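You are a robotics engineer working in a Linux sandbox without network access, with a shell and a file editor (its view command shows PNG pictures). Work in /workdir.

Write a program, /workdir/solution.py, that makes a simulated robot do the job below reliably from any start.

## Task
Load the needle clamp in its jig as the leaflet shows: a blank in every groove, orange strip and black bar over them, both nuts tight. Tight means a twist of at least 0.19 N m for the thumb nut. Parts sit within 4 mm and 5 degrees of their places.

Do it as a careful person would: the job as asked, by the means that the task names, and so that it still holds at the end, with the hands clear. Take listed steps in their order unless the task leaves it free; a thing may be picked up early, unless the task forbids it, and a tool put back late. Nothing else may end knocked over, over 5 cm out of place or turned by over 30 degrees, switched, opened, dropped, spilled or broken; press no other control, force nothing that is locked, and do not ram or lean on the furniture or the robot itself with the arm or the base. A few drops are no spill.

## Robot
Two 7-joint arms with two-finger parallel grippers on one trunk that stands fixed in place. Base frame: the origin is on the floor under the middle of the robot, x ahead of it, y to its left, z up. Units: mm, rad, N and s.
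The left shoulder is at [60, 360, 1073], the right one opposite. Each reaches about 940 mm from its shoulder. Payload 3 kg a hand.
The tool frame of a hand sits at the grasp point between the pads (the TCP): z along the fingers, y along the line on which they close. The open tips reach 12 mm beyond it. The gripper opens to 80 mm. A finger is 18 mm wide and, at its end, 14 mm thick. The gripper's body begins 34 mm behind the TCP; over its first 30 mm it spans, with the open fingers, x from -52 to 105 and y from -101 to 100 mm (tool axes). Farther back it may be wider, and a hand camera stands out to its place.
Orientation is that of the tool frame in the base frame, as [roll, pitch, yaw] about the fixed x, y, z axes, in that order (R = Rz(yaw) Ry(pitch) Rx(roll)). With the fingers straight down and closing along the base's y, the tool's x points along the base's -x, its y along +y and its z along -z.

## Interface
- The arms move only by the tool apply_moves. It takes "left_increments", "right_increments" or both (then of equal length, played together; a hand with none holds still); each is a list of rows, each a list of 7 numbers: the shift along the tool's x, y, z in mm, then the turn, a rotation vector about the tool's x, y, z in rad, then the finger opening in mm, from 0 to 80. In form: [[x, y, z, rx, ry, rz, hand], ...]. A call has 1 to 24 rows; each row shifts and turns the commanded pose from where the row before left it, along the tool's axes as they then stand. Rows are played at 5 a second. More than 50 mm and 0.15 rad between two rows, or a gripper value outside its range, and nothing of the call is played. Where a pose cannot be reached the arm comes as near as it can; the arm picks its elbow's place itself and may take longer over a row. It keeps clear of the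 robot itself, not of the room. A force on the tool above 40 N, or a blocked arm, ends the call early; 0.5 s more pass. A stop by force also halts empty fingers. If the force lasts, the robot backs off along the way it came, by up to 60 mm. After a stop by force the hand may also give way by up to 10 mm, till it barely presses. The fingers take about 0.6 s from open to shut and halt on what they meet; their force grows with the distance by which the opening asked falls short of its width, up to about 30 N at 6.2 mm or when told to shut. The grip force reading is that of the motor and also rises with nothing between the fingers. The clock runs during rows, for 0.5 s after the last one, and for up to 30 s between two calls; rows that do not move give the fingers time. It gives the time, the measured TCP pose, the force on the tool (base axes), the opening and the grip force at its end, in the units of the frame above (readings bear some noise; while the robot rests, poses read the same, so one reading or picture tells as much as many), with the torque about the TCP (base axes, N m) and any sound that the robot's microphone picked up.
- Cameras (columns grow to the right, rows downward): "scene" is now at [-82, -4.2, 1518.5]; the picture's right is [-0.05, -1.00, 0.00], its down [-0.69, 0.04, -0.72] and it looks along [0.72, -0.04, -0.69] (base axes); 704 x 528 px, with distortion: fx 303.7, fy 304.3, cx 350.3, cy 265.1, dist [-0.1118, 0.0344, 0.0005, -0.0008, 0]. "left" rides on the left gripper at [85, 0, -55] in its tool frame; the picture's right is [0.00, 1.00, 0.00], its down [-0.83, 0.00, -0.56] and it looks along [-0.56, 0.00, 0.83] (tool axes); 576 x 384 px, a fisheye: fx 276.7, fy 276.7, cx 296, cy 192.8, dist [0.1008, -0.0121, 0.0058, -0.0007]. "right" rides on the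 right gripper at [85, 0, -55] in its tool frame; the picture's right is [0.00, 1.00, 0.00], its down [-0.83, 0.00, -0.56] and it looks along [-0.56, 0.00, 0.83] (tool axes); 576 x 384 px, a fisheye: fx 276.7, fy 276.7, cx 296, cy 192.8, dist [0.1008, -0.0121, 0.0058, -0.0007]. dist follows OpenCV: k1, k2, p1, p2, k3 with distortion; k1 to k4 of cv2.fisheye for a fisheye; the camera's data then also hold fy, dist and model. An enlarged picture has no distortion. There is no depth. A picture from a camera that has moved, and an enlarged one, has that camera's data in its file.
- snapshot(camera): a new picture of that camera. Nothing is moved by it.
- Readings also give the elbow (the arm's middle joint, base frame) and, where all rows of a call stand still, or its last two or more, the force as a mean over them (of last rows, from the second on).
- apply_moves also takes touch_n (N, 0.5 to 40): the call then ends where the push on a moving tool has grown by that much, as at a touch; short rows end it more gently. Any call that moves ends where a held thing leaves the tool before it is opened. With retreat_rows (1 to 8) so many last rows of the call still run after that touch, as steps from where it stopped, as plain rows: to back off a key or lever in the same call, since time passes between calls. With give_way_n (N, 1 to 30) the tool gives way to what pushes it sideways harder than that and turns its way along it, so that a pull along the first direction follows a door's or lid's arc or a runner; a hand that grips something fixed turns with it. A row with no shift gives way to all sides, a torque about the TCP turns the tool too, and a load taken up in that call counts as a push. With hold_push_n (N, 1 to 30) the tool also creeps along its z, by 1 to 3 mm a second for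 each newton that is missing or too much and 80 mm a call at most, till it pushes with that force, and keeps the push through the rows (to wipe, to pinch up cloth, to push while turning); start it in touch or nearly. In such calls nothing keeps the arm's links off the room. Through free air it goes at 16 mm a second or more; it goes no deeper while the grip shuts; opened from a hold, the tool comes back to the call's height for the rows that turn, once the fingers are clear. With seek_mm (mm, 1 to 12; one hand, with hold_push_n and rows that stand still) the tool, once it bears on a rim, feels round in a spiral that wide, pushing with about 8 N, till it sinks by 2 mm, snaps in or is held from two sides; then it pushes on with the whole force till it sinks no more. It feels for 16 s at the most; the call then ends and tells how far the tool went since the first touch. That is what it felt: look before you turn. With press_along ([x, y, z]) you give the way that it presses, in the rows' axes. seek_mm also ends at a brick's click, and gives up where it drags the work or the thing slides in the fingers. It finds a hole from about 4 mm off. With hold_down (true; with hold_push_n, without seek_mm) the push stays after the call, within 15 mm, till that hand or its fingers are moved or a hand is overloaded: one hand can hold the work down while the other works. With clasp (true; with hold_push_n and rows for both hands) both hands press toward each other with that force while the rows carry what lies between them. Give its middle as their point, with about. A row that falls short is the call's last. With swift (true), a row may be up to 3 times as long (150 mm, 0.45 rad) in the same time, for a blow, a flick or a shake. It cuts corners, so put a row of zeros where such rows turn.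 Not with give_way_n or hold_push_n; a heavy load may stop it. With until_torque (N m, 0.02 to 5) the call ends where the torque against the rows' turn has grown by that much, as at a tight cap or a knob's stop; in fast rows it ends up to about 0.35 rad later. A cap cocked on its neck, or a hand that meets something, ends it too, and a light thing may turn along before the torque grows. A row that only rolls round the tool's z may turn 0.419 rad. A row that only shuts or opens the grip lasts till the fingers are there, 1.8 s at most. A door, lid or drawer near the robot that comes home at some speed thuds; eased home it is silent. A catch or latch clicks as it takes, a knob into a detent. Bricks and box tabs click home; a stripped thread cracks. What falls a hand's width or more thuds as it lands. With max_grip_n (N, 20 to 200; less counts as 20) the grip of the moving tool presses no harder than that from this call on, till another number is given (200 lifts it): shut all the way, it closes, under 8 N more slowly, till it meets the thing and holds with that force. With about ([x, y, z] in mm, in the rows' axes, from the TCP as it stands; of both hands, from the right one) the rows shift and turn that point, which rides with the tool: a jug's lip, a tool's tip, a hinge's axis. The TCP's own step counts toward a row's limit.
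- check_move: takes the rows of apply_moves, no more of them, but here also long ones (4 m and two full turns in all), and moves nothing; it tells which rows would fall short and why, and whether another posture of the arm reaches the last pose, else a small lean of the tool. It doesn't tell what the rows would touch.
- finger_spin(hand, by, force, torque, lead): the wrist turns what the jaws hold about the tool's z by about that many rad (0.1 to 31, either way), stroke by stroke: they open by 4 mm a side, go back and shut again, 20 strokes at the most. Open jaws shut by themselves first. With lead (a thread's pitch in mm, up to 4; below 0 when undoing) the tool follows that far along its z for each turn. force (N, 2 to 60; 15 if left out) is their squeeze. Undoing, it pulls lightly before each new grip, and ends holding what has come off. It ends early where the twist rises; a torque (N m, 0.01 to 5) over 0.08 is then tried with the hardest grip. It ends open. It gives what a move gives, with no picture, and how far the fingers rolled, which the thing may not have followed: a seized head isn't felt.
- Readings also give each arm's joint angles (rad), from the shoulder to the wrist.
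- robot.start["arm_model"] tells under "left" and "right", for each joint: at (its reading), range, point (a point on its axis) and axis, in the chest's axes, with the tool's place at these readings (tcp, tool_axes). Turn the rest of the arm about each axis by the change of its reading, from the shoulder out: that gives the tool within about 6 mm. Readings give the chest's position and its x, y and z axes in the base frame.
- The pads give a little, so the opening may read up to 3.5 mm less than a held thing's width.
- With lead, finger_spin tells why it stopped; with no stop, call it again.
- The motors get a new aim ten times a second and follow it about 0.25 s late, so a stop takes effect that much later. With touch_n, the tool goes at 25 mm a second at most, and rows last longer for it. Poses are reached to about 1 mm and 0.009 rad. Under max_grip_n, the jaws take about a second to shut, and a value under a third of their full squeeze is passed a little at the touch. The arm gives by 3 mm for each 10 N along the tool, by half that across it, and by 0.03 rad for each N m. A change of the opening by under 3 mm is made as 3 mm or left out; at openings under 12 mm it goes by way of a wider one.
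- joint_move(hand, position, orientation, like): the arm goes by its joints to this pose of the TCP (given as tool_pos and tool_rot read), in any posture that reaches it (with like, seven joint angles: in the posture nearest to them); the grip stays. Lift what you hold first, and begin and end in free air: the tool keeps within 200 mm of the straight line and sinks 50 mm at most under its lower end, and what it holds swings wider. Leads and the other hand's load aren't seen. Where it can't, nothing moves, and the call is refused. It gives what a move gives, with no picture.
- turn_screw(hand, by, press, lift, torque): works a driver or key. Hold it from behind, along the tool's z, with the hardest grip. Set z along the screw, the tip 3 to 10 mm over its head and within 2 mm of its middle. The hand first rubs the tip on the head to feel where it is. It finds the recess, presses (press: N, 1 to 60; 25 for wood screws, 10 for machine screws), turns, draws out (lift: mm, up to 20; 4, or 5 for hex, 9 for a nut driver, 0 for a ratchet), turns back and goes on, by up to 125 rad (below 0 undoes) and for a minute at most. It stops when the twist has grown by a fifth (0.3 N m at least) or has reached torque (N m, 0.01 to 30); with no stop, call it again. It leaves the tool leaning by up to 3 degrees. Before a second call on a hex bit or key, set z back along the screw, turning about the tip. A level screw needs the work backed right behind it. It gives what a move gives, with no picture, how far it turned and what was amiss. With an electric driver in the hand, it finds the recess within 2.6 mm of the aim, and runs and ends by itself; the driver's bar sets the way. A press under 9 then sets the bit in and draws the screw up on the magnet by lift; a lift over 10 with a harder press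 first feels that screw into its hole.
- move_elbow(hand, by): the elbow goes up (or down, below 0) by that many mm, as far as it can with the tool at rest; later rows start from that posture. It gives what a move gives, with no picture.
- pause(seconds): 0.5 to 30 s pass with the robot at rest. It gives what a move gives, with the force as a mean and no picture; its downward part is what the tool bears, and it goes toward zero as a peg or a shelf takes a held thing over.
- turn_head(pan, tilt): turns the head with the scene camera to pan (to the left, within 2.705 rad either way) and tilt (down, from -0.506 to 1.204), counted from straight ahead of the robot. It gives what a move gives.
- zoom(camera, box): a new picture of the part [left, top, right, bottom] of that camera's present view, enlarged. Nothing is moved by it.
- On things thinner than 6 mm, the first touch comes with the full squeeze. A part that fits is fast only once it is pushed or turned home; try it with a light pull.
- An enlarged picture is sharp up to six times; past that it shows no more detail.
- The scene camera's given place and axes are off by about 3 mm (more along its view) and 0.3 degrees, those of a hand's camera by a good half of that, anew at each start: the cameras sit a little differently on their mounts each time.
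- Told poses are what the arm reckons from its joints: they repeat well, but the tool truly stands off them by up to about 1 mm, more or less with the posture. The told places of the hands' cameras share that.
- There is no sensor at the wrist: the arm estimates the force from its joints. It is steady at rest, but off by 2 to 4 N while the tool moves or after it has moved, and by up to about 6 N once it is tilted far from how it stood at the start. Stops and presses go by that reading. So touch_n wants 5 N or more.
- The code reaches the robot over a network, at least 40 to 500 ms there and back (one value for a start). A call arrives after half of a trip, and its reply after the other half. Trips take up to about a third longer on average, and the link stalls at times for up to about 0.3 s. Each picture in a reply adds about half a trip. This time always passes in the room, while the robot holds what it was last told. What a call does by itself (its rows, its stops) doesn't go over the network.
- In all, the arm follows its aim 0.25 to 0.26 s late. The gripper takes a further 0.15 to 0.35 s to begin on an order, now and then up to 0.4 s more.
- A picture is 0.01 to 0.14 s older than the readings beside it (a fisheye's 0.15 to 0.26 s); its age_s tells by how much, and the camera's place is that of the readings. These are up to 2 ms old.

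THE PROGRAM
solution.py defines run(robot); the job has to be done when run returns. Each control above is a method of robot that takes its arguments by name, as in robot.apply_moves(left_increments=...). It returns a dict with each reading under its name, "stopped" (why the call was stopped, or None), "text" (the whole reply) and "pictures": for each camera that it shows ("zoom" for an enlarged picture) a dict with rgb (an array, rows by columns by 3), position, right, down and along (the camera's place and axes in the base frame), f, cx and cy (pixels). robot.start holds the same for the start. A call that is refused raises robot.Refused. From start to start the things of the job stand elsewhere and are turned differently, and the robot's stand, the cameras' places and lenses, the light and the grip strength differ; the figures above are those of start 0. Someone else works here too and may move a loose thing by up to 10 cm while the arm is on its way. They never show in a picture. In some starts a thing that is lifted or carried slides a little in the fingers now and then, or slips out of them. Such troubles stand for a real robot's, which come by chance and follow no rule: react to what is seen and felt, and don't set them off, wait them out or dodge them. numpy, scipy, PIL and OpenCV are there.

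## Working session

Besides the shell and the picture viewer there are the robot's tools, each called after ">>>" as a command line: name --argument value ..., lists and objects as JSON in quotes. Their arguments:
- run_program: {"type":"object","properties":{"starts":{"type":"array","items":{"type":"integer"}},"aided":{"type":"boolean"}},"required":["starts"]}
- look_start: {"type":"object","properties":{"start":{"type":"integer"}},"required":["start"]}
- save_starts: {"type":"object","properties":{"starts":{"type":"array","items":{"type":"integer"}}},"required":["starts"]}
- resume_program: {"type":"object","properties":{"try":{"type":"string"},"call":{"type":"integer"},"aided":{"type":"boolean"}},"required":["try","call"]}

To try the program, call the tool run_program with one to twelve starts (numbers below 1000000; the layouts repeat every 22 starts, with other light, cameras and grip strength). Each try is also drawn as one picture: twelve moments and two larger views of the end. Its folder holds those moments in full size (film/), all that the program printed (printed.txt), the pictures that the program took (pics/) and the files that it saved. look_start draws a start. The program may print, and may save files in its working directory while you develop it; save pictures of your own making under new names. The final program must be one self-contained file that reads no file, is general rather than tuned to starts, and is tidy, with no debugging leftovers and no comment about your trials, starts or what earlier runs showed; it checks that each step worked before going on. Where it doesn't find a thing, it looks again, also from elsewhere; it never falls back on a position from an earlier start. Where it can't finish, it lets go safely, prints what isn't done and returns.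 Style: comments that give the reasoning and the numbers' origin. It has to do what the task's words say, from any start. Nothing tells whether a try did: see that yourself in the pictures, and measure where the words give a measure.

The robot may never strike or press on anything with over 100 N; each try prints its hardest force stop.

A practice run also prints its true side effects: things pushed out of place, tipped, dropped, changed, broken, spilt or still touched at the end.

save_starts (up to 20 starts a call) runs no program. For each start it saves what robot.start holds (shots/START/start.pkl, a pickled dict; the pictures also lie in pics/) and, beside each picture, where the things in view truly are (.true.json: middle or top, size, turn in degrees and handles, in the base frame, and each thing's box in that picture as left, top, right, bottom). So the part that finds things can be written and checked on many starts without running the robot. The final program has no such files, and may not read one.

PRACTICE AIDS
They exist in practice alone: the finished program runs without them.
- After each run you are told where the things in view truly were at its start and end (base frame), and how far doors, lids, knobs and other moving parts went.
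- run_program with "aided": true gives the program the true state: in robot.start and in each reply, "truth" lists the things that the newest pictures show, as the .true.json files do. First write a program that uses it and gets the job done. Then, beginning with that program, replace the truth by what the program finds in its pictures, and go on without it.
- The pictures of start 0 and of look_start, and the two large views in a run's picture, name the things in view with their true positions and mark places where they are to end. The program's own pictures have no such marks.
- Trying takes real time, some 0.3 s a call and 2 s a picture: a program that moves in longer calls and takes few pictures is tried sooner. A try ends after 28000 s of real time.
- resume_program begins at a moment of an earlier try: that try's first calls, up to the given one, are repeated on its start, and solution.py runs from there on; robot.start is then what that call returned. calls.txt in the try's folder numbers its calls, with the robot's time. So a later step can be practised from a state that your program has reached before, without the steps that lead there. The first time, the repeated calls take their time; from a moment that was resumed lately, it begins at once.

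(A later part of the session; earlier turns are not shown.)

```bash
cd /workdir && wc -l src/*.py && cat src/60_bench.py
```

```text
  120 src/10_geometry.py
  218 src/20_vision.py
  187 src/30_parts.py
  102 src/40_spot.py
  190 src/50_arm.py
  477 src/60_bench.py
  511 src/70_job.py
 1805 total
# ---------------------------------------------------------------------------
# Fitting things where they lie, and the room that is left for a hand.
# ---------------------------------------------------------------------------

FOUND = 0.55  # the share of its edges that a part has to show; a right fit has 0.65 to 1
SURE = 0.75  # a share that a wrong fit doesn't get
LEVEL = 1.2 * DEG  # a part that lies on anything else by one end is tilted by more


def refine(views, shape, T, slack, rise=1.0):
    """Fit a part that lies within `slack` mm of T and about `rise` mm of its height."""
    swing = 1e-6 if shape is NUT else slack / norm(shape.points[:, :2], axis=1).max()
    moves = grid_moves(x=(slack, slack / 8), y=(slack, slack / 8), z=(rise, max(rise / 2, 1)), rz=(swing, swing / 6))
    T = search(views, shape, T, moves, slack / 10)
    # A level part may seem tilted by as much as the camera is, some 0.2 degrees.
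    lean = 0.004 if tilt(T) < LEVEL else 0.04
    return fit(views, shape, T, [slack, slack, rise, lean, lean, swing], max(1.2, slack / 6))


def refine_long(view, shape, T):
    """Fit a long part that may lie anyhow: its length and its taper in the picture tell its height and its slope."""
    for far in (36, 9):
        sight = unit(apply(inv(T), view.eye))
        for moves in (grid_moves(x=(far / 4, far / 32), z=(far / 2, far / 6), rx=(0.15, 0.05), rz=(far / 500, far / 4000)),
                      grid_moves(x=(1, 0.5), y=(far, far / 30), z=(far, far / 24))):
            moves[:, :3] += np.outer(moves[:, 2], sight - Z)  # nearer or further, not up or down
            T = search([view], shape, T, moves, far / 40)
    return fit([view], shape, T, [3, 3, 4, 0.06, 0.06, 0.02])


def refine_nut(view, near):
    """Fit a nut that may lie anyhow, with its middle near this place. Its y axis comes out level."""
    fits = []
    for lie in np.arange(0, 181, 30) * DEG:
        for yaw in np.linspace(0, 2 * np.pi, 1 + int(14 * np.sin(lie)), endpoint=False):
            T = flat(near, yaw) @ turn(Y, lie) @ shift(z=-NUT_HEIGHT / 2)
            moves = grid_moves(x=(9, 1), y=(9, 1))
            moves[:, :3] = moves[:, :2] @ view.T[:3, :2].T @ T[:3, :3]  # across the line of sight
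            fits.append(fit([view], NUT, search([view], NUT, T, moves, 1.0), [4, 4, 4, 0.2, 0.2, 0], 2.5))
    # Only the boss tells its two faces apart, so the number of edges found counts, not their share.
    T, _ = max(fits, key=lambda found: found[1] * len(NUT.edges(apply(inv(found[0]), view.eye))[0]))
    T, share = fit([view], NUT, T, [4, 4, 4, 0.1, 0.1, 0])
    return flat(T[:3, 3], np.arctan2(T[1, 2], T[0, 2])) @ turn(Y, tilt(T)), share


def refine_blank(view, T, slack=5):
    """Fit a blank that lies on T's line, within `slack` mm along it."""
    T = search([view], BLANK, T, grid_moves(x=(slack, 0.5), y=(1, 0.5)), 0.3)
    return fit([view], BLANK, T, [2, 0.7, 0.3, 0, 0.003, 0.01], 0.8)


def gleam(view, T, low, high):
    """By how much a blank at T outshines what lies on both sides of it, along this stretch of it."""
    axis = apply(T, np.outer(np.arange(low, high), X))
    across = unit(np.cross(T[:3, 0], axis - view.eye))
    points = axis[:, None] + span(4.5, 0.5)[:, None] * across[:, None]
    seen = view.shows(points.reshape(-1, 3)).reshape(len(axis), -1).all(1)
    if seen.sum() < 10:
        return 0.0
    light = np.median(view.sample(view.project(points[seen])).mean(2), axis=0)
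    return light[6:-6].max() / (max(light[:3].mean(), light[-3:].mean()) + 5) - 1


GLEAMS = 0.4  # over the dark jig or the blue pallet a blank gives 0.8 or more, an empty place under 0


@functools.lru_cache(None)
def hand_cloud(opening):
    """Points all over the hand, with 3 mm to spare around all but the fingers."""
    points = []
    for i, corners in enumerate(hand_corners(opening)):
        spare, step = (0, 2) if i < 6 else (3, 4)
        corners = corners + spare * np.sign(corners - corners.mean(0))
        for a, b, c in corners[ConvexHull(corners).simplices]:
            n = int(max(norm(b - a), norm(c - a), norm(c - b)) / step) + 1
            u, v = (w[np.add(*np.mgrid[:n + 1, :n + 1]) <= n] / n for w in np.mgrid[:n + 1, :n + 1])
            cloud = a + np.outer(u, b - a) + np.outer(v, c - a)
            points.append(cloud[np.unique(np.round(cloud / step), axis=0, return_index=True)[1]])
    return np.vstack(points)


def grasp(place, yaw, nod=0.0, cant=0.0):
    """A hand's pose from above, in degrees: `nod` turns it about the line on which the fingers
    close and lifts the camera's side, `cant` tips that line."""
    return flat(place, yaw * DEG) @ DOWN @ turn(X, -cant * DEG) @ turn(Y, nod * DEG)


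def tips_at(T, height, opening):
    """The pose, raised or lowered till the fingertips' lowest corner is at this height."""
    return raised(T, height - apply(T, np.vstack(hand_corners(opening)[:6]))[:, 2].min())


def underside(name):
    """Points, 2 mm apart, on which a thing can rest."""
    low, high = bounds(name).min(0), bounds(name).max(0)
    points = box(span(high[0] - BLANK_RADIUS, 2), span(high[1] - BLANK_RADIUS, 2), [low[2]])
    if shape_of(name) is NUT:  # it stands on its boss
        return box(span(6, 2), span(6, 2), [0])
    if shape_of(name) is BLANK:
        return points * (1, 0, 1)
    if shape_of(name) in (STRIP, BAR):  # a stud under a hole doesn't carry them
        return points[norm(np.abs(points[:, :2]) - (0, STUDS[1, 1]), axis=1) > 6]
    return points


class Relief:
    """The height of what stands on the table, mm by mm, widened by a margin (or narrowed, below 0)."""

    def __init__(self, table, things, margin=2):
        self.heights = np.full(np.ptp(AREA, axis=0).astype(int), table, np.float32)
        for name, T in things.items():
            for corners, faces in zip(shape_of(name).corners, shape_of(name).solids):
                corners, faces = apply(T, corners), faces @ inv(T)
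                outline = cv2.convexHull(np.rint(corners[:, :2] - AREA[0]).astype(np.int32))
                x, y, wide, long = cv2.boundingRect(outline)
                mask = cv2.fillConvexPoly(np.zeros((long, wide), np.uint8), outline - (x, y), 1)
                points = np.argwhere(mask.T) + (x, y) + AREA[0]
                roof = faces[np.argmax(faces[:, 2])]
                top = np.minimum(-(points @ roof[:2] + roof[3]) / roof[2], corners[:, 2].max())
                self.heights[self.cells(points)] = np.maximum(self.heights[self.cells(points)], top)
        disc = cv2.getStructuringElement(cv2.MORPH_ELLIPSE, (2 * abs(margin) + 1,) * 2)
        self.heights = (cv2.dilate if margin > 0 else cv2.erode)(self.heights, disc)

    def cells(self, points):
        return tuple(np.clip(np.rint(points[:, :2] - AREA[0]).astype(int), 0, np.array(self.heights.shape) - 1).T)

    def gap(self, points):
        """How far these points can sink before one of them touches."""
        return (points[:, 2] - self.heights[self.cells(points)]).min()

    def settle(self, name, T, eye):
        """The pose in which a thing rests, its middle as low as can be, on the line of sight to T."""
        points, sight = underside(name), T[:3, 3] - eye
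        rows = np.column_stack([np.ones(len(points)), points[:, :2], -points[:, :2]])
        for _ in range(3):
            needed = self.heights[self.cells(apply(level(T), points))] - points[:, 2]
            # The unknowns are its height and its slopes up and down; a slope costs a little.
            z, *slopes = linprog([1, 2, 2, 2, 2], -rows, -needed).x
            along_x, along_y = np.arctan(np.subtract(slopes[:2], slopes[2:]))
            T = flat(eye + sight * (z - eye[2]) / sight[2], heading(T)) @ turn(Y, -along_x) @ turn(X, along_y)
        return T


# ---------------------------------------------------------------------------
# What is where, and how a hand gets there.
# ---------------------------------------------------------------------------

TRIES = 6


class Bench:
    """Knows the things on the table, finds them anew, and picks them up and puts them down."""

    def __init__(self, robot):
        self.robot = robot
        self.left, self.right = Arm(robot, "left"), Arm(robot, "right")
        self.table = 750.0  # a usual height, until it is measured
        self.jig = None
        self.seated = {}  # poses in the jig's frame
        self.stock = {f"blank in slot {j}": shift(y=y, z=CARRIER + BLANK_RADIUS)  # poses in the pallet's frame
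                      for j, y in enumerate(GROOVES)}
        self.loose = {}  # poses in the base frame
        self.missing = {}  # where things that have gone were last

    def things(self, *but):
        known = dict(self.loose)
        for base, parts in ((self.jig, {"jig": np.eye(4), **self.seated}), (self.loose.get("pallet"), self.stock)):
            if base is not None:
                known.update({name: base @ T for name, T in parts.items()})
        return {name: T for name, T in known.items() if name not in but}

    def among(self, view, things):
        """The view, with these things as screens."""
        view = copy.copy(view)
        view.screens = view.screens + [(T, shape_of(name).solids) for name, T in things.items()]
        return view

    def arms_for(self, place):
        """Both arms, the nearer one first."""
        return sorted((self.left, self.right), key=lambda arm: norm(place - arm.shoulder))

    # -- Moving about -------------------------------------------------------

    def route(self, arm, goal):
        """Go up, across and down to a pose."""
        start = arm.aim
        ways = [start, goal]
        if abs(arm.posture(start)[0] - arm.posture(goal)[0]) > 0.7 and max(start[0, 3], goal[0, 3]) > 700:
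            # A big turn is made where the camera can't swing into the leaflet behind the parts.
            middle = (start[:3, 3] + goal[:3, 3]) / 2
            middle[0] = min(start[0, 3], goal[0, 3], 700)
            ways = [start, placed(start, middle), placed(goal, middle), goal]
        points = np.vstack(hand_corners(arm.opening) + ([bounds(arm.load, arm.held)] if arm.load else []))
        hang = max(T[2, 3] - apply(T, points)[:, 2].min()
                   for a, b in zip(ways, ways[1:]) for T in [a] + arm.path(a, b, 45))
        # As a rule the tallest thing is a stud in the jig; 10 mm are kept over it.
        tops = [bounds(name, T)[:, 2].max() for name, T in self.things().items()]
        height = max(tops + [self.table + PLATE + STUD_TOP]) + 10 + hang
        ways = [raised(T, max(0, height - T[2, 3])) for T in ways] + [goal]
        arm.move(*[b for a, b in zip([start] + ways, ways) if not np.allclose(a, b)])

    def park(self, arm, y=330.0):
        """Stand back on the hand's own side, from where its camera has the whole table in view."""
        # The lean takes the fingers out of the line of sight to the table's far side.
        goal = pointing((500, arm.sign * y, self.table + 300), 0, (0.27, 0))
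        if norm(goal[:3, 3] - arm.aim[:3, 3]) > 15:
            self.route(arm, goal)
        if arm.wound > 0.3:
            arm.unwind()

    def travel(self, arm, goal):
        """Go to a pose over the table, with the other hand out of the way."""
        self.park(self.left if arm is self.right else self.right)
        if arm.wound > 1.0 and not arm.load:
            self.park(arm)
        self.route(arm, goal)

    def overlook(self, arm, place):
        """A picture from straight above, which has a place on the table in its middle, clear of the fingers."""
        # The camera is 40 mm ahead of the TCP and has to stay short of the leaflet.
        x = min(place[0], self.jig[0, 3] + 60) - 88
        if not arm.load:
            arm.opening, arm.closed = 80.0, False
        self.travel(arm, grasp((x, place[1], self.table + 115), 180, 34))
        return arm.look()

    # -- Finding things -----------------------------------------------------

    def find_jig(self):
        """Find the jig, and with it the table's height, where the two cameras' sight lines meet."""
        views = [arm.look() for arm in (self.left, self.right)]
        table = self.table
        for _ in range(2):
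            seen = [spot(view, JIG, table + PLATE, table, 1, {}) for view in views]
            if not all(seen):
                return False
            (a, b), (p, q) = [view.eye for view in views], [found[0][:3, 3] for found in seen]
            s, t = np.linalg.lstsq(np.stack([p - a, b - q], 1), b - a, rcond=None)[0]
            rough = placed(seen[1][0], (a + s * (p - a) + b + t * (q - b)) / 2)
            table = rough[2, 3] - PLATE
        views = [arm.look(bounds("jig", rough)) for arm in (self.left, self.right)]
        fits = []
        for T in (rough, rough @ shift(x=-75) @ turn(Z, np.pi)):  # its plate looks the same either way round
            T = search(views, JIG, T, grid_moves(x=(14, 2), y=(14, 2), z=(14, 2), rz=(0.06, 0.02)), 1.5)
            fits.append(fit(views, JIG, T, [5, 5, 5, 0.004, 0.004, 0.03], 2.5))
        T, share = max(fits, key=lambda found: found[1])
        if share > FOUND:
            self.jig, self.table = level(T), T[2, 3] - PLATE
        return share > FOUND

    def survey(self):
        for arm in (self.left, self.right):
            arm.calibrate()
        for y in (250, 150, 380):
            for arm in (self.left, self.right):
                self.park(arm, y)
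            if self.find_jig():
                break
        else:
            raise Stuck("the jig is nowhere to be seen")
        # From afar the height comes out a few mm wrong; the jig's size in a close view gives it better.
        T, share = refine([self.overlook(self.right, apply(self.jig, (-37, 0, 0)))], JIG, self.jig, 8, rise=5.0)
        if share < FOUND:
            raise Mishap("the jig is not where it seemed to be")
        self.jig, self.table = level(T), T[2, 3] - PLATE
        self.park(self.right)
        # What is missed here is looked for again when its turn comes.
        self.find_in(self.left, self.left.look(), "pallet")
        view = self.right.look()
        for name in ("jaw", "strip", "bar", "nut 0", "nut 1"):
            self.find_in(self.right, view, name)
        if {"strip", "bar"} <= self.loose.keys():  # they hide much of their rest, but tell where it is
            x, y = (self.loose["strip"] + self.loose["bar"])[:2, 3] / 2
            self.missing["rest"] = placed(level(self.loose["strip"]), (x, y, self.table))
        if self.find_in(self.right, view, "rest"):
            for name in ("strip", "bar"):  # and it tells how high they lie
                self.find_in(self.right, view, name)

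    def pin_down(self, view, name, rough):
        """Fit a thing that was spotted here. Most likely it rests on what is known to be under it."""
        shape, fits = shape_of(name), []
        ground = Relief(self.table, {} if shape in (PALLET, REST) else self.things(name), -1)
        # The jaw's red stop, by which it is spotted, is 24.5 mm off its middle.
        for way in [rough, rough @ shift(x=49) @ turn(Z, np.pi)] if shape is JAW else [rough]:
            T = way
            for slack in (10, 4):
                T = ground.settle(name, T, view.eye)
                T, share = refine([view], shape, T, slack, rise=0 if tilt(T) < LEVEL else 3.0)
                fits.append((T, share))
            if shape.ends and share < SURE:
                # A pose that nothing known supports has to fit a tenth better to be believed.
                fits += [(T, share - 0.1) for T, share in (refine_long(view, shape, way), refine_long(view, shape, T))]
        if shape is NUT and (share < FOUND or name in self.missing or tilt(rough) > LEVEL):
            T, share = refine_nut(view, apply(rough, Z * NUT_HEIGHT / 2))
            if tilt(T) > 8 * DEG:  # so small a thing's tilt is seen to about 4 degrees
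                return T, share - 0.1
        return max(fits, key=lambda found: found[1])

    def find_in(self, arm, view, name):
        """Look for a loose thing all over a view, and take a closer look at each likely spot."""
        shape, others, fits = shape_of(name), self.things(name), [(None, FOUND)]
        # It lies on the table, on a carrier, or on the clamp.
        heights = [CARRIER, 0, 40] if shape in (STRIP, BAR) else [0, CARRIER, 40]
        spots = (T for z in heights for T in spot(view, shape, self.table + z, self.table, 3, others))
        last = [self.missing[name]] if name in self.missing and shape is not BLANK else []
        for rough in itertools.chain(last, spots):
            close = self.among(arm.look(bounds(name, rough) + box(*[(-8, 8)] * 2, [0])[:, None]), others)
            T, share = self.pin_down(close, name, rough)
            if close.shows(apply(T, shape.edges(apply(inv(T), close.eye))[0])).mean() > 1 / 3:
                fits.append((T, share))
                if share > SURE:
                    break
        T, _ = max(fits, key=lambda found: found[1])
        if T is not None:
            self.loose[name] = level(T) if tilt(T) < LEVEL else T
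            self.missing.pop(name, None)
        return T is not None

    def find_over(self, place, name):
        """Look for a thing from above a place. If it shows off to the side, look once more from above it."""
        for _ in range(2):
            arm = self.arms_for(place)[0]
            view = self.overlook(arm, place)
            if not self.find_in(arm, view, name):
                break
            if norm((self.loose[name][:3, 3] - place)[:2]) < 40:
                # Whatever has moved it may have moved its neighbours, too.
                for other, T in list(self.loose.items()):
                    if other != name and norm(T[:3, 3] - place) < 130:
                        self.missing[other] = T
                        self.find_in(arm, view, other)
                        self.missing.pop(other, None)
                return True
            self.missing[name] = self.loose.pop(name)
            place = self.missing[name][:3, 3]
        return False

    def find(self, name):
        """See to it that a loose thing's pose is known: look where it was last, then from afar
        with either hand, then over each part of the table."""
        if name in self.loose or name in self.missing and self.find_over(self.missing[name][:3, 3], name):
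            return
        for arm in (self.right, self.left):
            self.park(arm)
        for arm, y in itertools.product((self.right, self.left), (330, 130)):
            self.park(arm, y)
            if self.find_in(arm, arm.look(), name):
                return
        for y, x in itertools.product((-300, 50, 400), (-190, 20)):
            if self.find_over(apply(self.jig, (x, y, 0)), name):
                return
        raise Stuck(f"the {name} is nowhere to be seen")

    def lift_all(self, by):
        """Each posture of an arm has its own mm of error in height, which all things share."""
        self.table, self.jig = self.table + by, raised(self.jig, by)
        self.loose = {name: raised(T, by) for name, T in self.loose.items()}

    def look_again(self, view, name):
        """Fit a loose thing to a new picture: someone may have moved it."""
        shape, was = shape_of(name), self.loose[name]
        view = self.among(view, self.things(name))
        if shape is NUT and tilt(was) > LEVEL:
            T, share = self.pin_down(view, name, was)
        else:
            T, share = refine([view], shape, was, 8, rise=0 if shape is NUT else 2.5)
        risen = T[2, 3] - was[2, 3]
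        if share < (FOUND if abs(risen) < 4 else SURE):
            self.missing[name] = self.loose.pop(name)
            raise Mishap(f"the {name} is not where it was")
        if max(tilt(was), tilt(T)) < LEVEL and abs(risen) < 4:
            self.lift_all(risen)
        self.loose[name] = level(T) if tilt(T) < LEVEL else T

    def register(self, view):
        """Fit the jig, with the clamp as far as it is built, to this view."""
        whole = JIG
        for name in ("jaw", "strip", "bar"):
            if name in self.seated:
                whole = whole.joined(shape_of(name), self.seated[name])
        T, share = refine([self.among(view, self.loose)], whole, level(self.jig), 4, rise=3.0)
        if share < FOUND:
            raise Mishap("the jig doesn't show as it should")
        self.lift_all(T[2, 3] - self.jig[2, 3])
        self.jig = T

    # -- Picking up and putting down ----------------------------------------

    def clear_grasp(self, arm, grasps, opening, ends):
        """The first of the grasps that is in reach and clear at each end (the part's pose, a relief)."""
        for G in grasps:
            if all(arm.reaches(T @ G) and arm.reaches(raised(T @ G, 40)) for T, _ in ends) and \
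                    all(relief.gap(apply(T @ G, hand_cloud(opening))) > 0.4 for T, relief in ends):
                return G
        return None

    def grab(self, arm, name, goal):
        """Feel down to this pose, shut the fingers, and check that they have the thing."""
        arm.move(raised(goal, 24))  # the tips are still over the tallest teeth
        self.missing[name] = self.loose.pop(name)  # if this fails, it has to be looked at anew
        if arm.feel(goal):
            # Up to 3 mm early it is the thing's support, which the tips mustn't press on as they shut.
            if arm.pose[2, 3] > goal[2, 3] + 3:
                raise Mishap(f"the fingers met something on their way to the {name}")
            arm.rise(0.6)
        arm.shut()
        # The pads give, so the reading may lie up to 3.5 mm under the width.
        if not max(width_of(name) - 4.5, 0.8) < arm.width < width_of(name) + 1.5:
            raise Mishap(f"the fingers didn't get the {name}")
        arm.load, arm.source = name, self.missing.pop(name)
        arm.held = inv(arm.pose) @ arm.source
        arm.held[1, 3] = 0  # the fingers have centred it
        arm.rise(12, step=4)

    def take(self, arm, name, opening, plan):
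        """Pick a loose thing up; `plan` gives the grasp for the way that it is known to lie, or None."""
        def goal():
            G = plan()
            if G is None:
                self.missing[name] = self.loose.pop(name)  # it may be misjudged, and is looked at anew
                raise Mishap(f"there is no room to take the {name}")
            return self.loose[name] @ G

        arm.opening, arm.closed = opening, False
        above = raised(goal(), 45)
        if shape_of(name).ends:  # from this high over its middle, the camera has both ends in view
            higher = placed(above, self.loose[name][:3, 3] + 110 * Z), raised(above, 45)
            above = next(filter(arm.reaches, higher), above)
        self.travel(arm, above)
        self.look_again(arm.look(bounds(name, self.loose[name])), name)
        self.grab(arm, name, goal())

    def set_down(self, arm, T, above=10):
        """Carry the load to this pose, lower it till it touches, and let go."""
        name, goal = arm.load, T @ inv(arm.held)
        self.travel(arm, raised(goal, above))
        arm.feel(raised(goal, -2))
        self.loose[name] = T
        arm.open()
        arm.rise(45)

    def free_spot(self, name):
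        """The place in front of the jig where a thing has most room around it, up to 45 mm."""
        bare = Relief(self.table, self.things(name))
        room = cv2.distanceTransform((bare.heights < self.table + 1).astype(np.uint8), cv2.DIST_L2, 5)
        spots = [flat((*apply(self.jig, (x, y, 0))[:2], self.table), heading(self.jig))
                 for y in (0, -65, 65, -130, 130, -195, 195, -260) for x in (-180, -225)]
        return max(spots, key=lambda T: min(room[bare.cells(apply(T, underside(name)))].min(), 45))

    def recover(self):
        """After a mishap: put back what is still held, note what was lost, and lift the hands clear."""
        for arm in (self.left, self.right):
            if arm.holds:
                # It may hang crooked, so it is lowered gently from higher up.
                arm.rise(30)
                self.set_down(arm, arm.source, above=35)
            elif arm.load:
                self.missing[arm.load], arm.load = arm.pose @ arm.held, None
                arm.rise(40)
            elif arm.closed:
                # Shut on a thing that they don't count as held, they let go of it. Empty, they get clear first.
                if arm.width < 0.8:
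                    arm.rise(30)
                arm.open()

    def persist(self, step, *args):
        """Do a step, and begin it anew after each mishap."""
        for _ in range(TRIES):
            try:
                self.recover()
                return step(*args)
            except (Mishap, self.robot.Refused) as mishap:
                trouble = str(mishap)
                print(f"Mishap: {trouble}.")
        raise Stuck(trouble)
```

```bash
cd /workdir && cat src/70_job.py | head -420
```

```text
# ---------------------------------------------------------------------------
# Grasps, in the frame of the part, each list with the best first.
# ---------------------------------------------------------------------------

NUT_OPENING = 38
BLANK_OPENING, BLANK_RELEASE = 10, 7


def flat_opening(name):
    return round(width_of(name) + 11)


@functools.lru_cache(None)
def flat_grasps(name):
    """Ways to hold the jaw, the strip or the bar across its width.

    Near the middle its weight doesn't twist it. The nod lifts the camera, so that a stud or
    a hole comes into view, and, like the cant, brings the wrist nearer to the shoulder.
    """
    middle, thick, heights = {"jaw": (0, 12, [2.0]), "strip": (15, STRIP_THICK, [-1.0, 1.0]),
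                              "bar": (15, BAR_THICK, [0.5, 1.2, 3.0])}[name]
    ways = itertools.product((-1, 1), span(105, 15), (10, 20, 27), (0, 2, 4, 7, 10), heights)
    ways = sorted(ways, key=lambda w: 5 * w[0] + abs(w[1] - middle) / 6 + (w[1] / 25) ** 2 + abs(w[2] - 27) / 6 + w[3] + w[4])
    # The cant lifts one finger, which still needs 3 mm of the part's side.
    ways = [w for w in ways if w[4] + (width_of(name) + FINGER) * np.sin(w[3] * DEG) <= thick - 3]
    return [tips_at(grasp((0, -side * along, 0), 90 * side, nod, -side * cant), height, width_of(name))
            for side, along, nod, cant, height in ways]


@functools.lru_cache(None)
def blank_grasps():
    """Ways to take a blank. A finger is too thick to fit between two of them, so the hand cants
    toward the side that is free. The tips reach as far below its middle as there is room for."""
    ways = itertools.product((-4, 0, 3, -8, -20, -32, 20), (14, 17, 20, 5), (27, 25, 23, 12, 0, -12, -25),
                             (4.5, 3.5, 2.0, 1.0))
    ways = sorted(ways, key=lambda w: abs(w[0] + 4) / 4 + abs(w[1] - 14) / 2 - 3 * w[3]
                  + (abs(w[2] - 27) if w[3] > 3 else abs(w[2])) / 2)
    return [turn(X, -cant * DEG) @ tips_at(grasp((along, 0, 0), 0, -nod), -depth, 0) for along, nod, cant, depth in ways]


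@functools.lru_cache(None)
def far_nut_grasps():
    """Ways to take a nut that lies far off: with the fingertips, the hand leaning, its camera on top."""
    ways = itertools.product(span(90, 10), range(5, 50, 5), (0, 3))
    ways = sorted(ways, key=lambda w: abs(w[0]) / 4 + abs(w[1] - 28) + 6 * w[2])
    return [tips_at(grasp((0, 0, 0), 180 + yaw, nod) @ shift(x=-out, z=-6.5 - out / 2), 2.0, NUT_OPENING)
            for yaw, nod, out in ways]


@functools.lru_cache(None)
def fallen_nut_grasps():
    """Ways to take a nut across its wheel from any side. The hand can lean 50 degrees one way and 35 the other."""
    ways = itertools.product((8, 5), ((0, 6.5), (5, 8), (-5, 8)), (0, 15, -15, 27, -27), span(145, 5), (0, 180))
    return [grasp((0, 0, height), yaw + roll, nod) @ shift(x=-x, z=-z) for height, (x, z), roll, nod, yaw in ways]


# The tips end level with the wheel's underside, so that they stay off the bar when the nut is down.
NUT_GRASP = tips_at(grasp((0, 0, 0), 0), 3.5, NUT_OPENING)


# ---------------------------------------------------------------------------
# The job.
# ---------------------------------------------------------------------------

NUTS = ("nut 0", "nut 1")
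TIGHT = 0.19  # N m, as the task asks
DOWN_AT = 1.2  # mm: a nut on the bar shows within 0.6 of it


def in_groove(k):
    return f"blank in groove {k}"


class Job(Bench):
    def __init__(self, robot):
        super().__init__(robot)
        self.twist = dict.fromkeys(NUTS, 0.0)  # the most that each nut has taken

    def seat(self, name):
        """Where a part belongs, in the jig's frame. The jaw has some play, and the rest go by it."""
        jaw = self.seated.get("jaw", np.eye(4))
        if name == "jaw":
            return np.eye(4)
        if name in NUTS:
            return jaw @ shift(*STUDS[NUTS.index(name)], STRIP_SEAT + STRIP_THICK + BAR_THICK)
        return jaw @ shift(x=STUDS[0, 0], z=STRIP_SEAT + (name == "bar") * STRIP_THICK)

    def put_aside(self, name, grasps, opening, lies=(np.eye(4),)):
        """Move a thing to the free table in front of the jig, into the first of these poses that a hand can give it."""
        in_front = inv(level(self.jig)) @ self.free_spot(name)

        def there(lie):
            return level(self.jig) @ in_front @ lie

        def clear(arm, lie):
            ends = [(self.loose[name], Relief(self.table, self.things())),
                    (there(lie), Relief(self.table, {**self.things(), name: there(lie)}))]
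            return self.clear_grasp(arm, grasps, opening, ends)

        ways = [(arm, lie) for lie in lies for arm in self.arms_for(self.loose[name][:3, 3])]
        arm, lie = next((way for way in ways if clear(*way) is not None), ways[0])
        self.take(arm, name, opening, lambda: clear(arm, lie))
        self.set_down(arm, there(lie))
        if shape_of(name) is NUT:
            self.look_again(arm.look(bounds(name, there(lie))), name)

    # -- The jaw, the strip and the bar -------------------------------------

    def note_seated(self, name, T):
        """Count a part as seated if this pose of it is in its place."""
        T = inv(self.jig) @ T
        # The pocket has 2.6 mm of play. A part that has missed it, or a stud, lies 8 mm too high or more.
        if (np.abs(bounds(name, T) - bounds(name, self.seat(name))) < (3, 3, 5)).all():
            self.seated[name] = flat((*T[:2, 3], self.seat(name)[2, 3]), heading(T))
            self.loose.pop(name, None)
        return name in self.seated

    def is_seated(self, name):
        """Find a part, and tell if it lies in its place."""
        self.find(name)
        if name != "jaw" and abs(heading(inv(self.jig) @ self.loose[name])) > np.pi / 2:  # either way round will do
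            self.loose[name] = self.loose[name] @ turn(Z, np.pi)
        return self.note_seated(name, self.loose[name])

    def sits(self, name):
        """Look whether a part lies in its place. With an end on a stud or a block, it shows mm out of line."""
        view = self.overlook(self.right, (self.jig @ self.seat(name))[:3, 3])
        self.register(self.among(view, {name: self.jig @ self.seat(name)}))
        # At this height it can't be off along its length, and the bar's ends hardly show against the jig.
        shape = copy.copy(shape_of(name))
        shape.ends = None
        T, share = refine([self.among(view, self.things("jig"))], shape, self.jig @ self.seat(name), 3, rise=0)
        return share > FOUND and self.note_seated(name, T)

    def flat_grasp(self, name):
        """The best grasp with which the right hand can bring the part to its seat, or None."""
        # The strip and the bar can be let go from higher up: the studs lead them.
        there = raised(self.jig @ self.seat(name), 0 if name == "jaw" else 8)
        ends = [(there, Relief(self.table, {**self.things(), name: there})),
                (self.loose[name], Relief(self.table, self.things()))]
        # Held near an end, it may sag, and its far end is out of sight.
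        grasps = [G for G in flat_grasps(name) if abs(G[1, 3]) < 50]
        return self.clear_grasp(self.right, grasps, flat_opening(name), ends)

    def see_held(self, arm):
        """Find the held part and the jig in one picture, so that the camera's own errors drop out.

        Gives the part's pose. It can slide and turn between the pads.
        """
        view, shape, spread = arm.look(), shape_of(arm.load), [1, 3, 2, 0.04, 0.03, 0.01]
        T, share = fit([view], shape, view.hand @ arm.held, spread, 2.0)
        if share < SURE:
            slid = search([view], shape, view.hand @ arm.held, grid_moves(y=(12, 1), z=(8, 1), rx=(0.2, 0.0125)), 0.7)
            T, share = max((T, share), fit([view], shape, slid, spread, 2.0), key=lambda found: found[1])
        if share < FOUND:
            raise Mishap(f"the {arm.load} has shifted in the fingers")
        arm.held = inv(view.hand) @ T
        self.register(self.among(view, {arm.load: T}))
        return T

    def set_flat(self, arm):
        """Carry the part over its seat, line it up by eye, lower it and let go."""
        name, misses = arm.load, 0
        # It hovers 7 mm over what it has to find: the pocket's blocks or the studs.
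        hover = (8 if name == "jaw" else STUD_TOP) + 7 - self.seat(name)[2, 3]
        self.travel(arm, raised(self.jig @ self.seat(name) @ inv(arm.held), hover))
        for _ in range(2 * TRIES):
            T = self.see_held(arm)
            # A tilt about its length is the hand's cant, which is needed to reach.
            seat = self.jig @ self.seat(name)
            seat = seat @ turn(Y, rotvec(inv(seat) @ T)[1])
            goal = seat @ inv(T) @ arm.pose
            off = np.abs(bounds(name, raised(seat, hover)) - bounds(name, T)).max(0)
            if misses == 2 or off[2] > 20 or not arm.reaches(raised(goal, -4) @ shift(z=-4)):
                break
            arm.correct(raised(goal, hover))
            if (off > (1.0, 1.0, 3.0)).any():
                continue
            if name != "jaw":  # the far finger has to stay over the jaw's teeth, which are 20 mm high
                goal = max(goal, tips_at(goal, self.jig[2, 3] + 21, arm.width), key=lambda G: G[2, 3])
            # The lead-ins rub with a few N, so it takes a little more to count as a touch.
            arm.feel(raised(arm.aim, goal[2, 3] - arm.pose[2, 3] - (2 if name == "jaw" else 0)), TOUCH + 2)
            if arm.pose[2, 3] < goal[2, 3] + 3:
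                self.missing[name] = self.jig @ self.seat(name)
                arm.open()
                arm.rise(70)
                return
            misses += 1
            arm.rise(goal[2, 3] + hover - arm.pose[2, 3])
        raise Mishap(f"the {name} won't go into its place as it is held")

    def install(self, name):
        """Bring the jaw, the strip or the bar from where it lies to its place, and look that it is there."""
        if self.is_seated(name):
            return
        if self.flat_grasp(name) is None:
            self.put_aside(name, flat_grasps(name), flat_opening(name))
        self.take(self.right, name, flat_opening(name), lambda: self.flat_grasp(name))
        self.set_flat(self.right)
        if not self.sits(name):
            raise Mishap(f"the {name} doesn't lie in its place")
        del self.missing[name]

    # -- The blanks ---------------------------------------------------------

    def groove(self, k):
        return self.jig @ self.seated["jaw"] @ pose(BLANK_SEAT + Y * GROOVES[k])

    def empty_grooves(self):
        return [k for k in range(len(GROOVES)) if in_groove(k) not in self.seated]

    def gleams_in(self, view, k):
        # The stretch between the comb and the jaw has the dark plate behind it.
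        return gleam(view, self.groove(k), -42, 5) > GLEAMS

    def inspect_grooves(self, arm):
        """Look which grooves have a blank. From two sides, one that lies too high shows out of line."""
        filled = np.ones(len(GROOVES), bool)
        for side in (arm.sign, -arm.sign):
            view = self.overlook(arm, apply(self.jig, (-37, 90 * side, 0)))
            self.register(view)
            filled &= [self.gleams_in(view, k) for k in range(len(GROOVES))]
        for k in range(len(GROOVES)):
            self.seated.pop(in_groove(k), None)
            if filled[k]:
                self.seated[in_groove(k)] = inv(self.jig) @ self.groove(k)

    def release_pose(self, arm, k, held, relief):
        """Where the hand lets a blank go over groove k: as low as the neighbours allow. None if nowhere."""
        ways = []
        for cant in (27, 24, 21, 18, 12, 6, 0):
            goal = self.groove(k) @ turn(X, -cant * DEG) @ inv(unrolled(held, -Z))
            drop = max(0.8, 0.5 - relief.gap(apply(goal, hand_cloud(BLANK_RELEASE))))
            # The teeth are 8 mm high, and lead it from about there.
            if drop < 12 and arm.reaches(goal) and arm.reaches(raised(goal, 40)):
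                ways.append((drop + cant / 20, raised(goal, drop)))
        return min(ways, key=lambda way: way[0])[1] if ways else None

    def blank_grasp(self, arm, name, k):
        """The hand's pose for taking this blank to groove k, or None."""
        T, relief = self.things()[name], Relief(self.table, self.things(name))
        for G in blank_grasps():
            if self.clear_grasp(arm, [G], BLANK_OPENING, [(T, relief)]) is not None \
                    and self.release_pose(arm, k, inv(G), relief) is not None:
                return T @ G
        return None

    def take_blank(self, arm, name, k):
        """Pick a blank up: one of the pallet's stock, or one that lies loose."""
        def plan(name):
            goal = self.blank_grasp(arm, name, k)
            if goal is None:
                raise Mishap("there is no room to take the next blank")
            return goal

        arm.opening, arm.closed = BLANK_OPENING, False
        self.travel(arm, raised(plan(name), 35))
        view = arm.look()
        if name in self.stock:
            self.look_again(view, "pallet")
            self.loose["blank"] = self.loose["pallet"] @ self.stock.pop(name)
        was = self.missing["blank"] = self.loose.pop("blank")
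        T, share = refine_blank(view, was)
        if share < FOUND:
            raise Mishap("the next blank is not where it should be")
        self.loose["blank"] = unrolled(T)
        self.grab(arm, "blank", plan("blank"))

    def set_blank(self, arm, k):
        """Carry the blank to groove k, let it go there, and look that it lies in it."""
        def plan():
            goal = self.release_pose(arm, k, arm.held, Relief(self.table, self.things()))
            if goal is None:
                raise Mishap("the blank can't be put into its groove as it is held")
            return goal

        # From this height its near end shows against the dark plate, and tells if it has slid.
        self.travel(arm, raised(plan(), 25))
        view = arm.look()
        self.register(self.among(view, {"blank": view.hand @ arm.held}))
        T, share = refine_blank(view, view.hand @ arm.held, 10)
        if share > FOUND:
            arm.held = arm.held @ shift(x=(inv(view.hand @ arm.held) @ T)[0, 3])
        goal = plan()
        arm.correct(raised(goal, 12))
        if arm.feel(goal @ inv(arm.pose) @ arm.aim) and arm.pose[2, 3] > goal[2, 3] + 4:
            raise Mishap("the blank met something on its way into the groove")
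        self.missing["blank"] = self.groove(k)
        arm.open(BLANK_RELEASE)
        arm.rise(40)
        view = arm.look()
        self.register(view)
        if not self.gleams_in(view, k):
            raise Mishap("the blank doesn't lie in its groove")
        self.seated[in_groove(k)] = inv(self.jig) @ self.groove(k)
        del self.missing["blank"]

    def load_blank(self):
        """Fill the first empty groove. Both rows are worked from one end, so the hand has a free side to cant to."""
        if "blank" in self.missing and "blank" not in self.loose:
            # One that has gone astray may lie in the way of the others, or in a groove after all.
            self.inspect_grooves(self.left)
            if len(self.empty_grooves()) > len(self.stock):
                self.find_over(self.missing["blank"][:3, 3], "blank")
            self.missing.pop("blank", None)
        if not self.empty_grooves():
            return
        name = "blank" if "blank" in self.loose or not self.stock else list(self.stock)[-1]
        self.find("pallet" if name in self.stock else name)
        k = self.empty_grooves()[0]
        arm = self.left if self.blank_grasp(self.left, name, k) is not None else self.right
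        self.take_blank(arm, name, k)
        self.set_blank(arm, k)

    def cover_blanks(self):
        """See to it that each groove has its blank, and only then lay the strip over them."""
        if self.is_seated("strip"):
            return
        # Dropped on the jig, it may hide the blanks, or be in their way if some are still to go in.
        x, y, _ = apply(inv(self.jig) @ self.loose["strip"], underside("strip")).T
        if ((x > -115) & (x < (30 if self.empty_grooves() else -30)) & (np.abs(y) < 100)).any():
            self.put_aside("strip", flat_grasps("strip"), flat_opening("strip"))
            self.inspect_grooves(self.left)
        for _ in self.empty_grooves():
            self.persist(self.load_blank)
        self.inspect_grooves(self.left)
        if self.empty_grooves():
            raise Mishap("a groove is without its blank")
        self.install("strip")

    # -- The nuts -----------------------------------------------------------

    def spinner(self, name):
        """The arm that can stand most nearly upright over this nut's stud, and its pose there."""
        place = apply(self.jig @ self.seat(name), NUT_GRASP[:3, 3])
        for lean in np.arange(0, 8, 0.5) * DEG:
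            for arm in self.arms_for(place):
                T = pointing(place, 0, lean * unit((place - arm.shoulder)[:2]))
                if arm.reaches(T):
                    return arm, T
        raise Stuck("a stud is out of reach")

    def nut_grasp(self, arm, name, grasps, things):
        if tilt(self.loose[name]) > LEVEL:
            return None
        T = self.loose[name] = flat(self.loose[name][:3, 3])  # it is round
        return self.clear_grasp(arm, grasps, NUT_OPENING, [(T, Relief(self.table, things))])

    def stand_up(self, name):
        """Turn a nut that has fallen over back onto its boss, or from its back onto its rim for a start."""
        other = NUTS[1 - NUTS.index(name)]
        if other in self.loose and norm((self.loose[other] - self.loose[name])[:3, 3]) < 55:
            self.put_aside(other, far_nut_grasps(), NUT_OPENING)  # it is where a finger has to go
        if tilt(self.loose[name]) > 170 * DEG:
            self.loose[name] = flat(self.loose[name][:3, 3]) @ turn(X, np.pi)
        # Let go 3 mm over the table and up to 15 degrees short, it falls the rest of the way.
        lies = [turn(Z, yaw * DEG) @ turn(Y, lie * DEG) for lie in (0, 15, 90, 100) for yaw in (180, 0, 90, -90)]
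        lies = [raised(T, 3 - bounds(name, T)[:, 2].min()) for T in lies]
        self.put_aside(name, fallen_nut_grasps(), NUT_OPENING, lies)

    def fetch_nut(self, name):
        """Bring a nut to where it can be taken from straight above, unless it is there or on its stud."""
        if name in self.seated:
            return
        self.find(name)
        off = (inv(self.jig @ self.seat(name)) @ self.loose[name])[:2, 3]
        if "bar" in self.seated and norm(off) < 4 and tilt(self.loose[name]) < 15 * DEG:
            self.seated[name] = raised(self.seat(name), STUD_OUT - NUT_BORE)
            del self.loose[name]
            return
        for _ in range(TRIES):
            if self.nut_grasp(self.spinner(name)[0], name, [NUT_GRASP], self.things()) is not None:
                return
            if tilt(self.loose[name]) > LEVEL:
                self.stand_up(name)
            else:
                self.put_aside(name, far_nut_grasps(), NUT_OPENING)
        raise Mishap(f"{name} can't be brought within reach")

    def fetch_nut_early(self, name):
        """Fetch a nut now if the clamp will stand in the hand's way to it later."""
        self.find(name)
        later = {**self.things(), **{part: self.jig @ self.seat(part) for part in ("jaw", "strip", "bar")}}
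        now, then = (self.nut_grasp(self.right, name, far_nut_grasps(), things) for things in (self.things(), later))
        if now is not None and then is None:
            self.fetch_nut(name)

    def see_nut(self, arm, name, near, rise):
        """Find a nut and its stud in one picture. Gives the nut's place in the frame of its seat."""
        view = arm.look()
        T, share = refine([view], NUT, near, 3, rise)
        if share < FOUND:
            raise Mishap(f"{name} doesn't show as it should")
        self.register(self.among(view, {"nut": T}))
        return (inv(self.jig @ self.seat(name)) @ T)[:3, 3]

    def start_nut(self, name):
        """Take a nut, line it up with its stud by eye, set it over the stud's tip and give it two turns."""
        arm, upright = self.spinner(name)
        self.take(arm, name, NUT_OPENING, lambda: self.nut_grasp(arm, name, [NUT_GRASP], self.things()))
        self.travel(arm, raised(upright, STUD_OUT + 17))
        for _ in range(2 * TRIES):
            place = self.see_nut(arm, name, arm.pose @ arm.held, 2.0)
            off = -self.jig[:3, :3] @ (place * (1, 1, 0))
            # Friction makes the arm overshoot small steps, so it gets a little less than the whole.
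            arm.move(shift(*0.8 * off[:2]) @ arm.aim)
            if norm(off) < 1.0:
                start = arm.pose[2, 3]
                arm.feel(raised(arm.aim, STUD_OUT - NUT_BORE - 4 - place[2]))
                if place[2] + arm.pose[2, 3] - start < STUD_OUT - NUT_BORE + 2:
                    self.seated[name] = raised(self.seat(name), STUD_OUT - NUT_BORE - 2)
                    arm.spin(2)
                    return
                arm.rise(start - arm.pose[2, 3])
        raise Mishap(f"{name} won't go over its stud")

    def nut_height(self, name):
        """Look how high over the bar a nut stands on its stud."""
        arm, upright = self.spinner(name)
        arm.opening, arm.closed = NUT_OPENING, False
```

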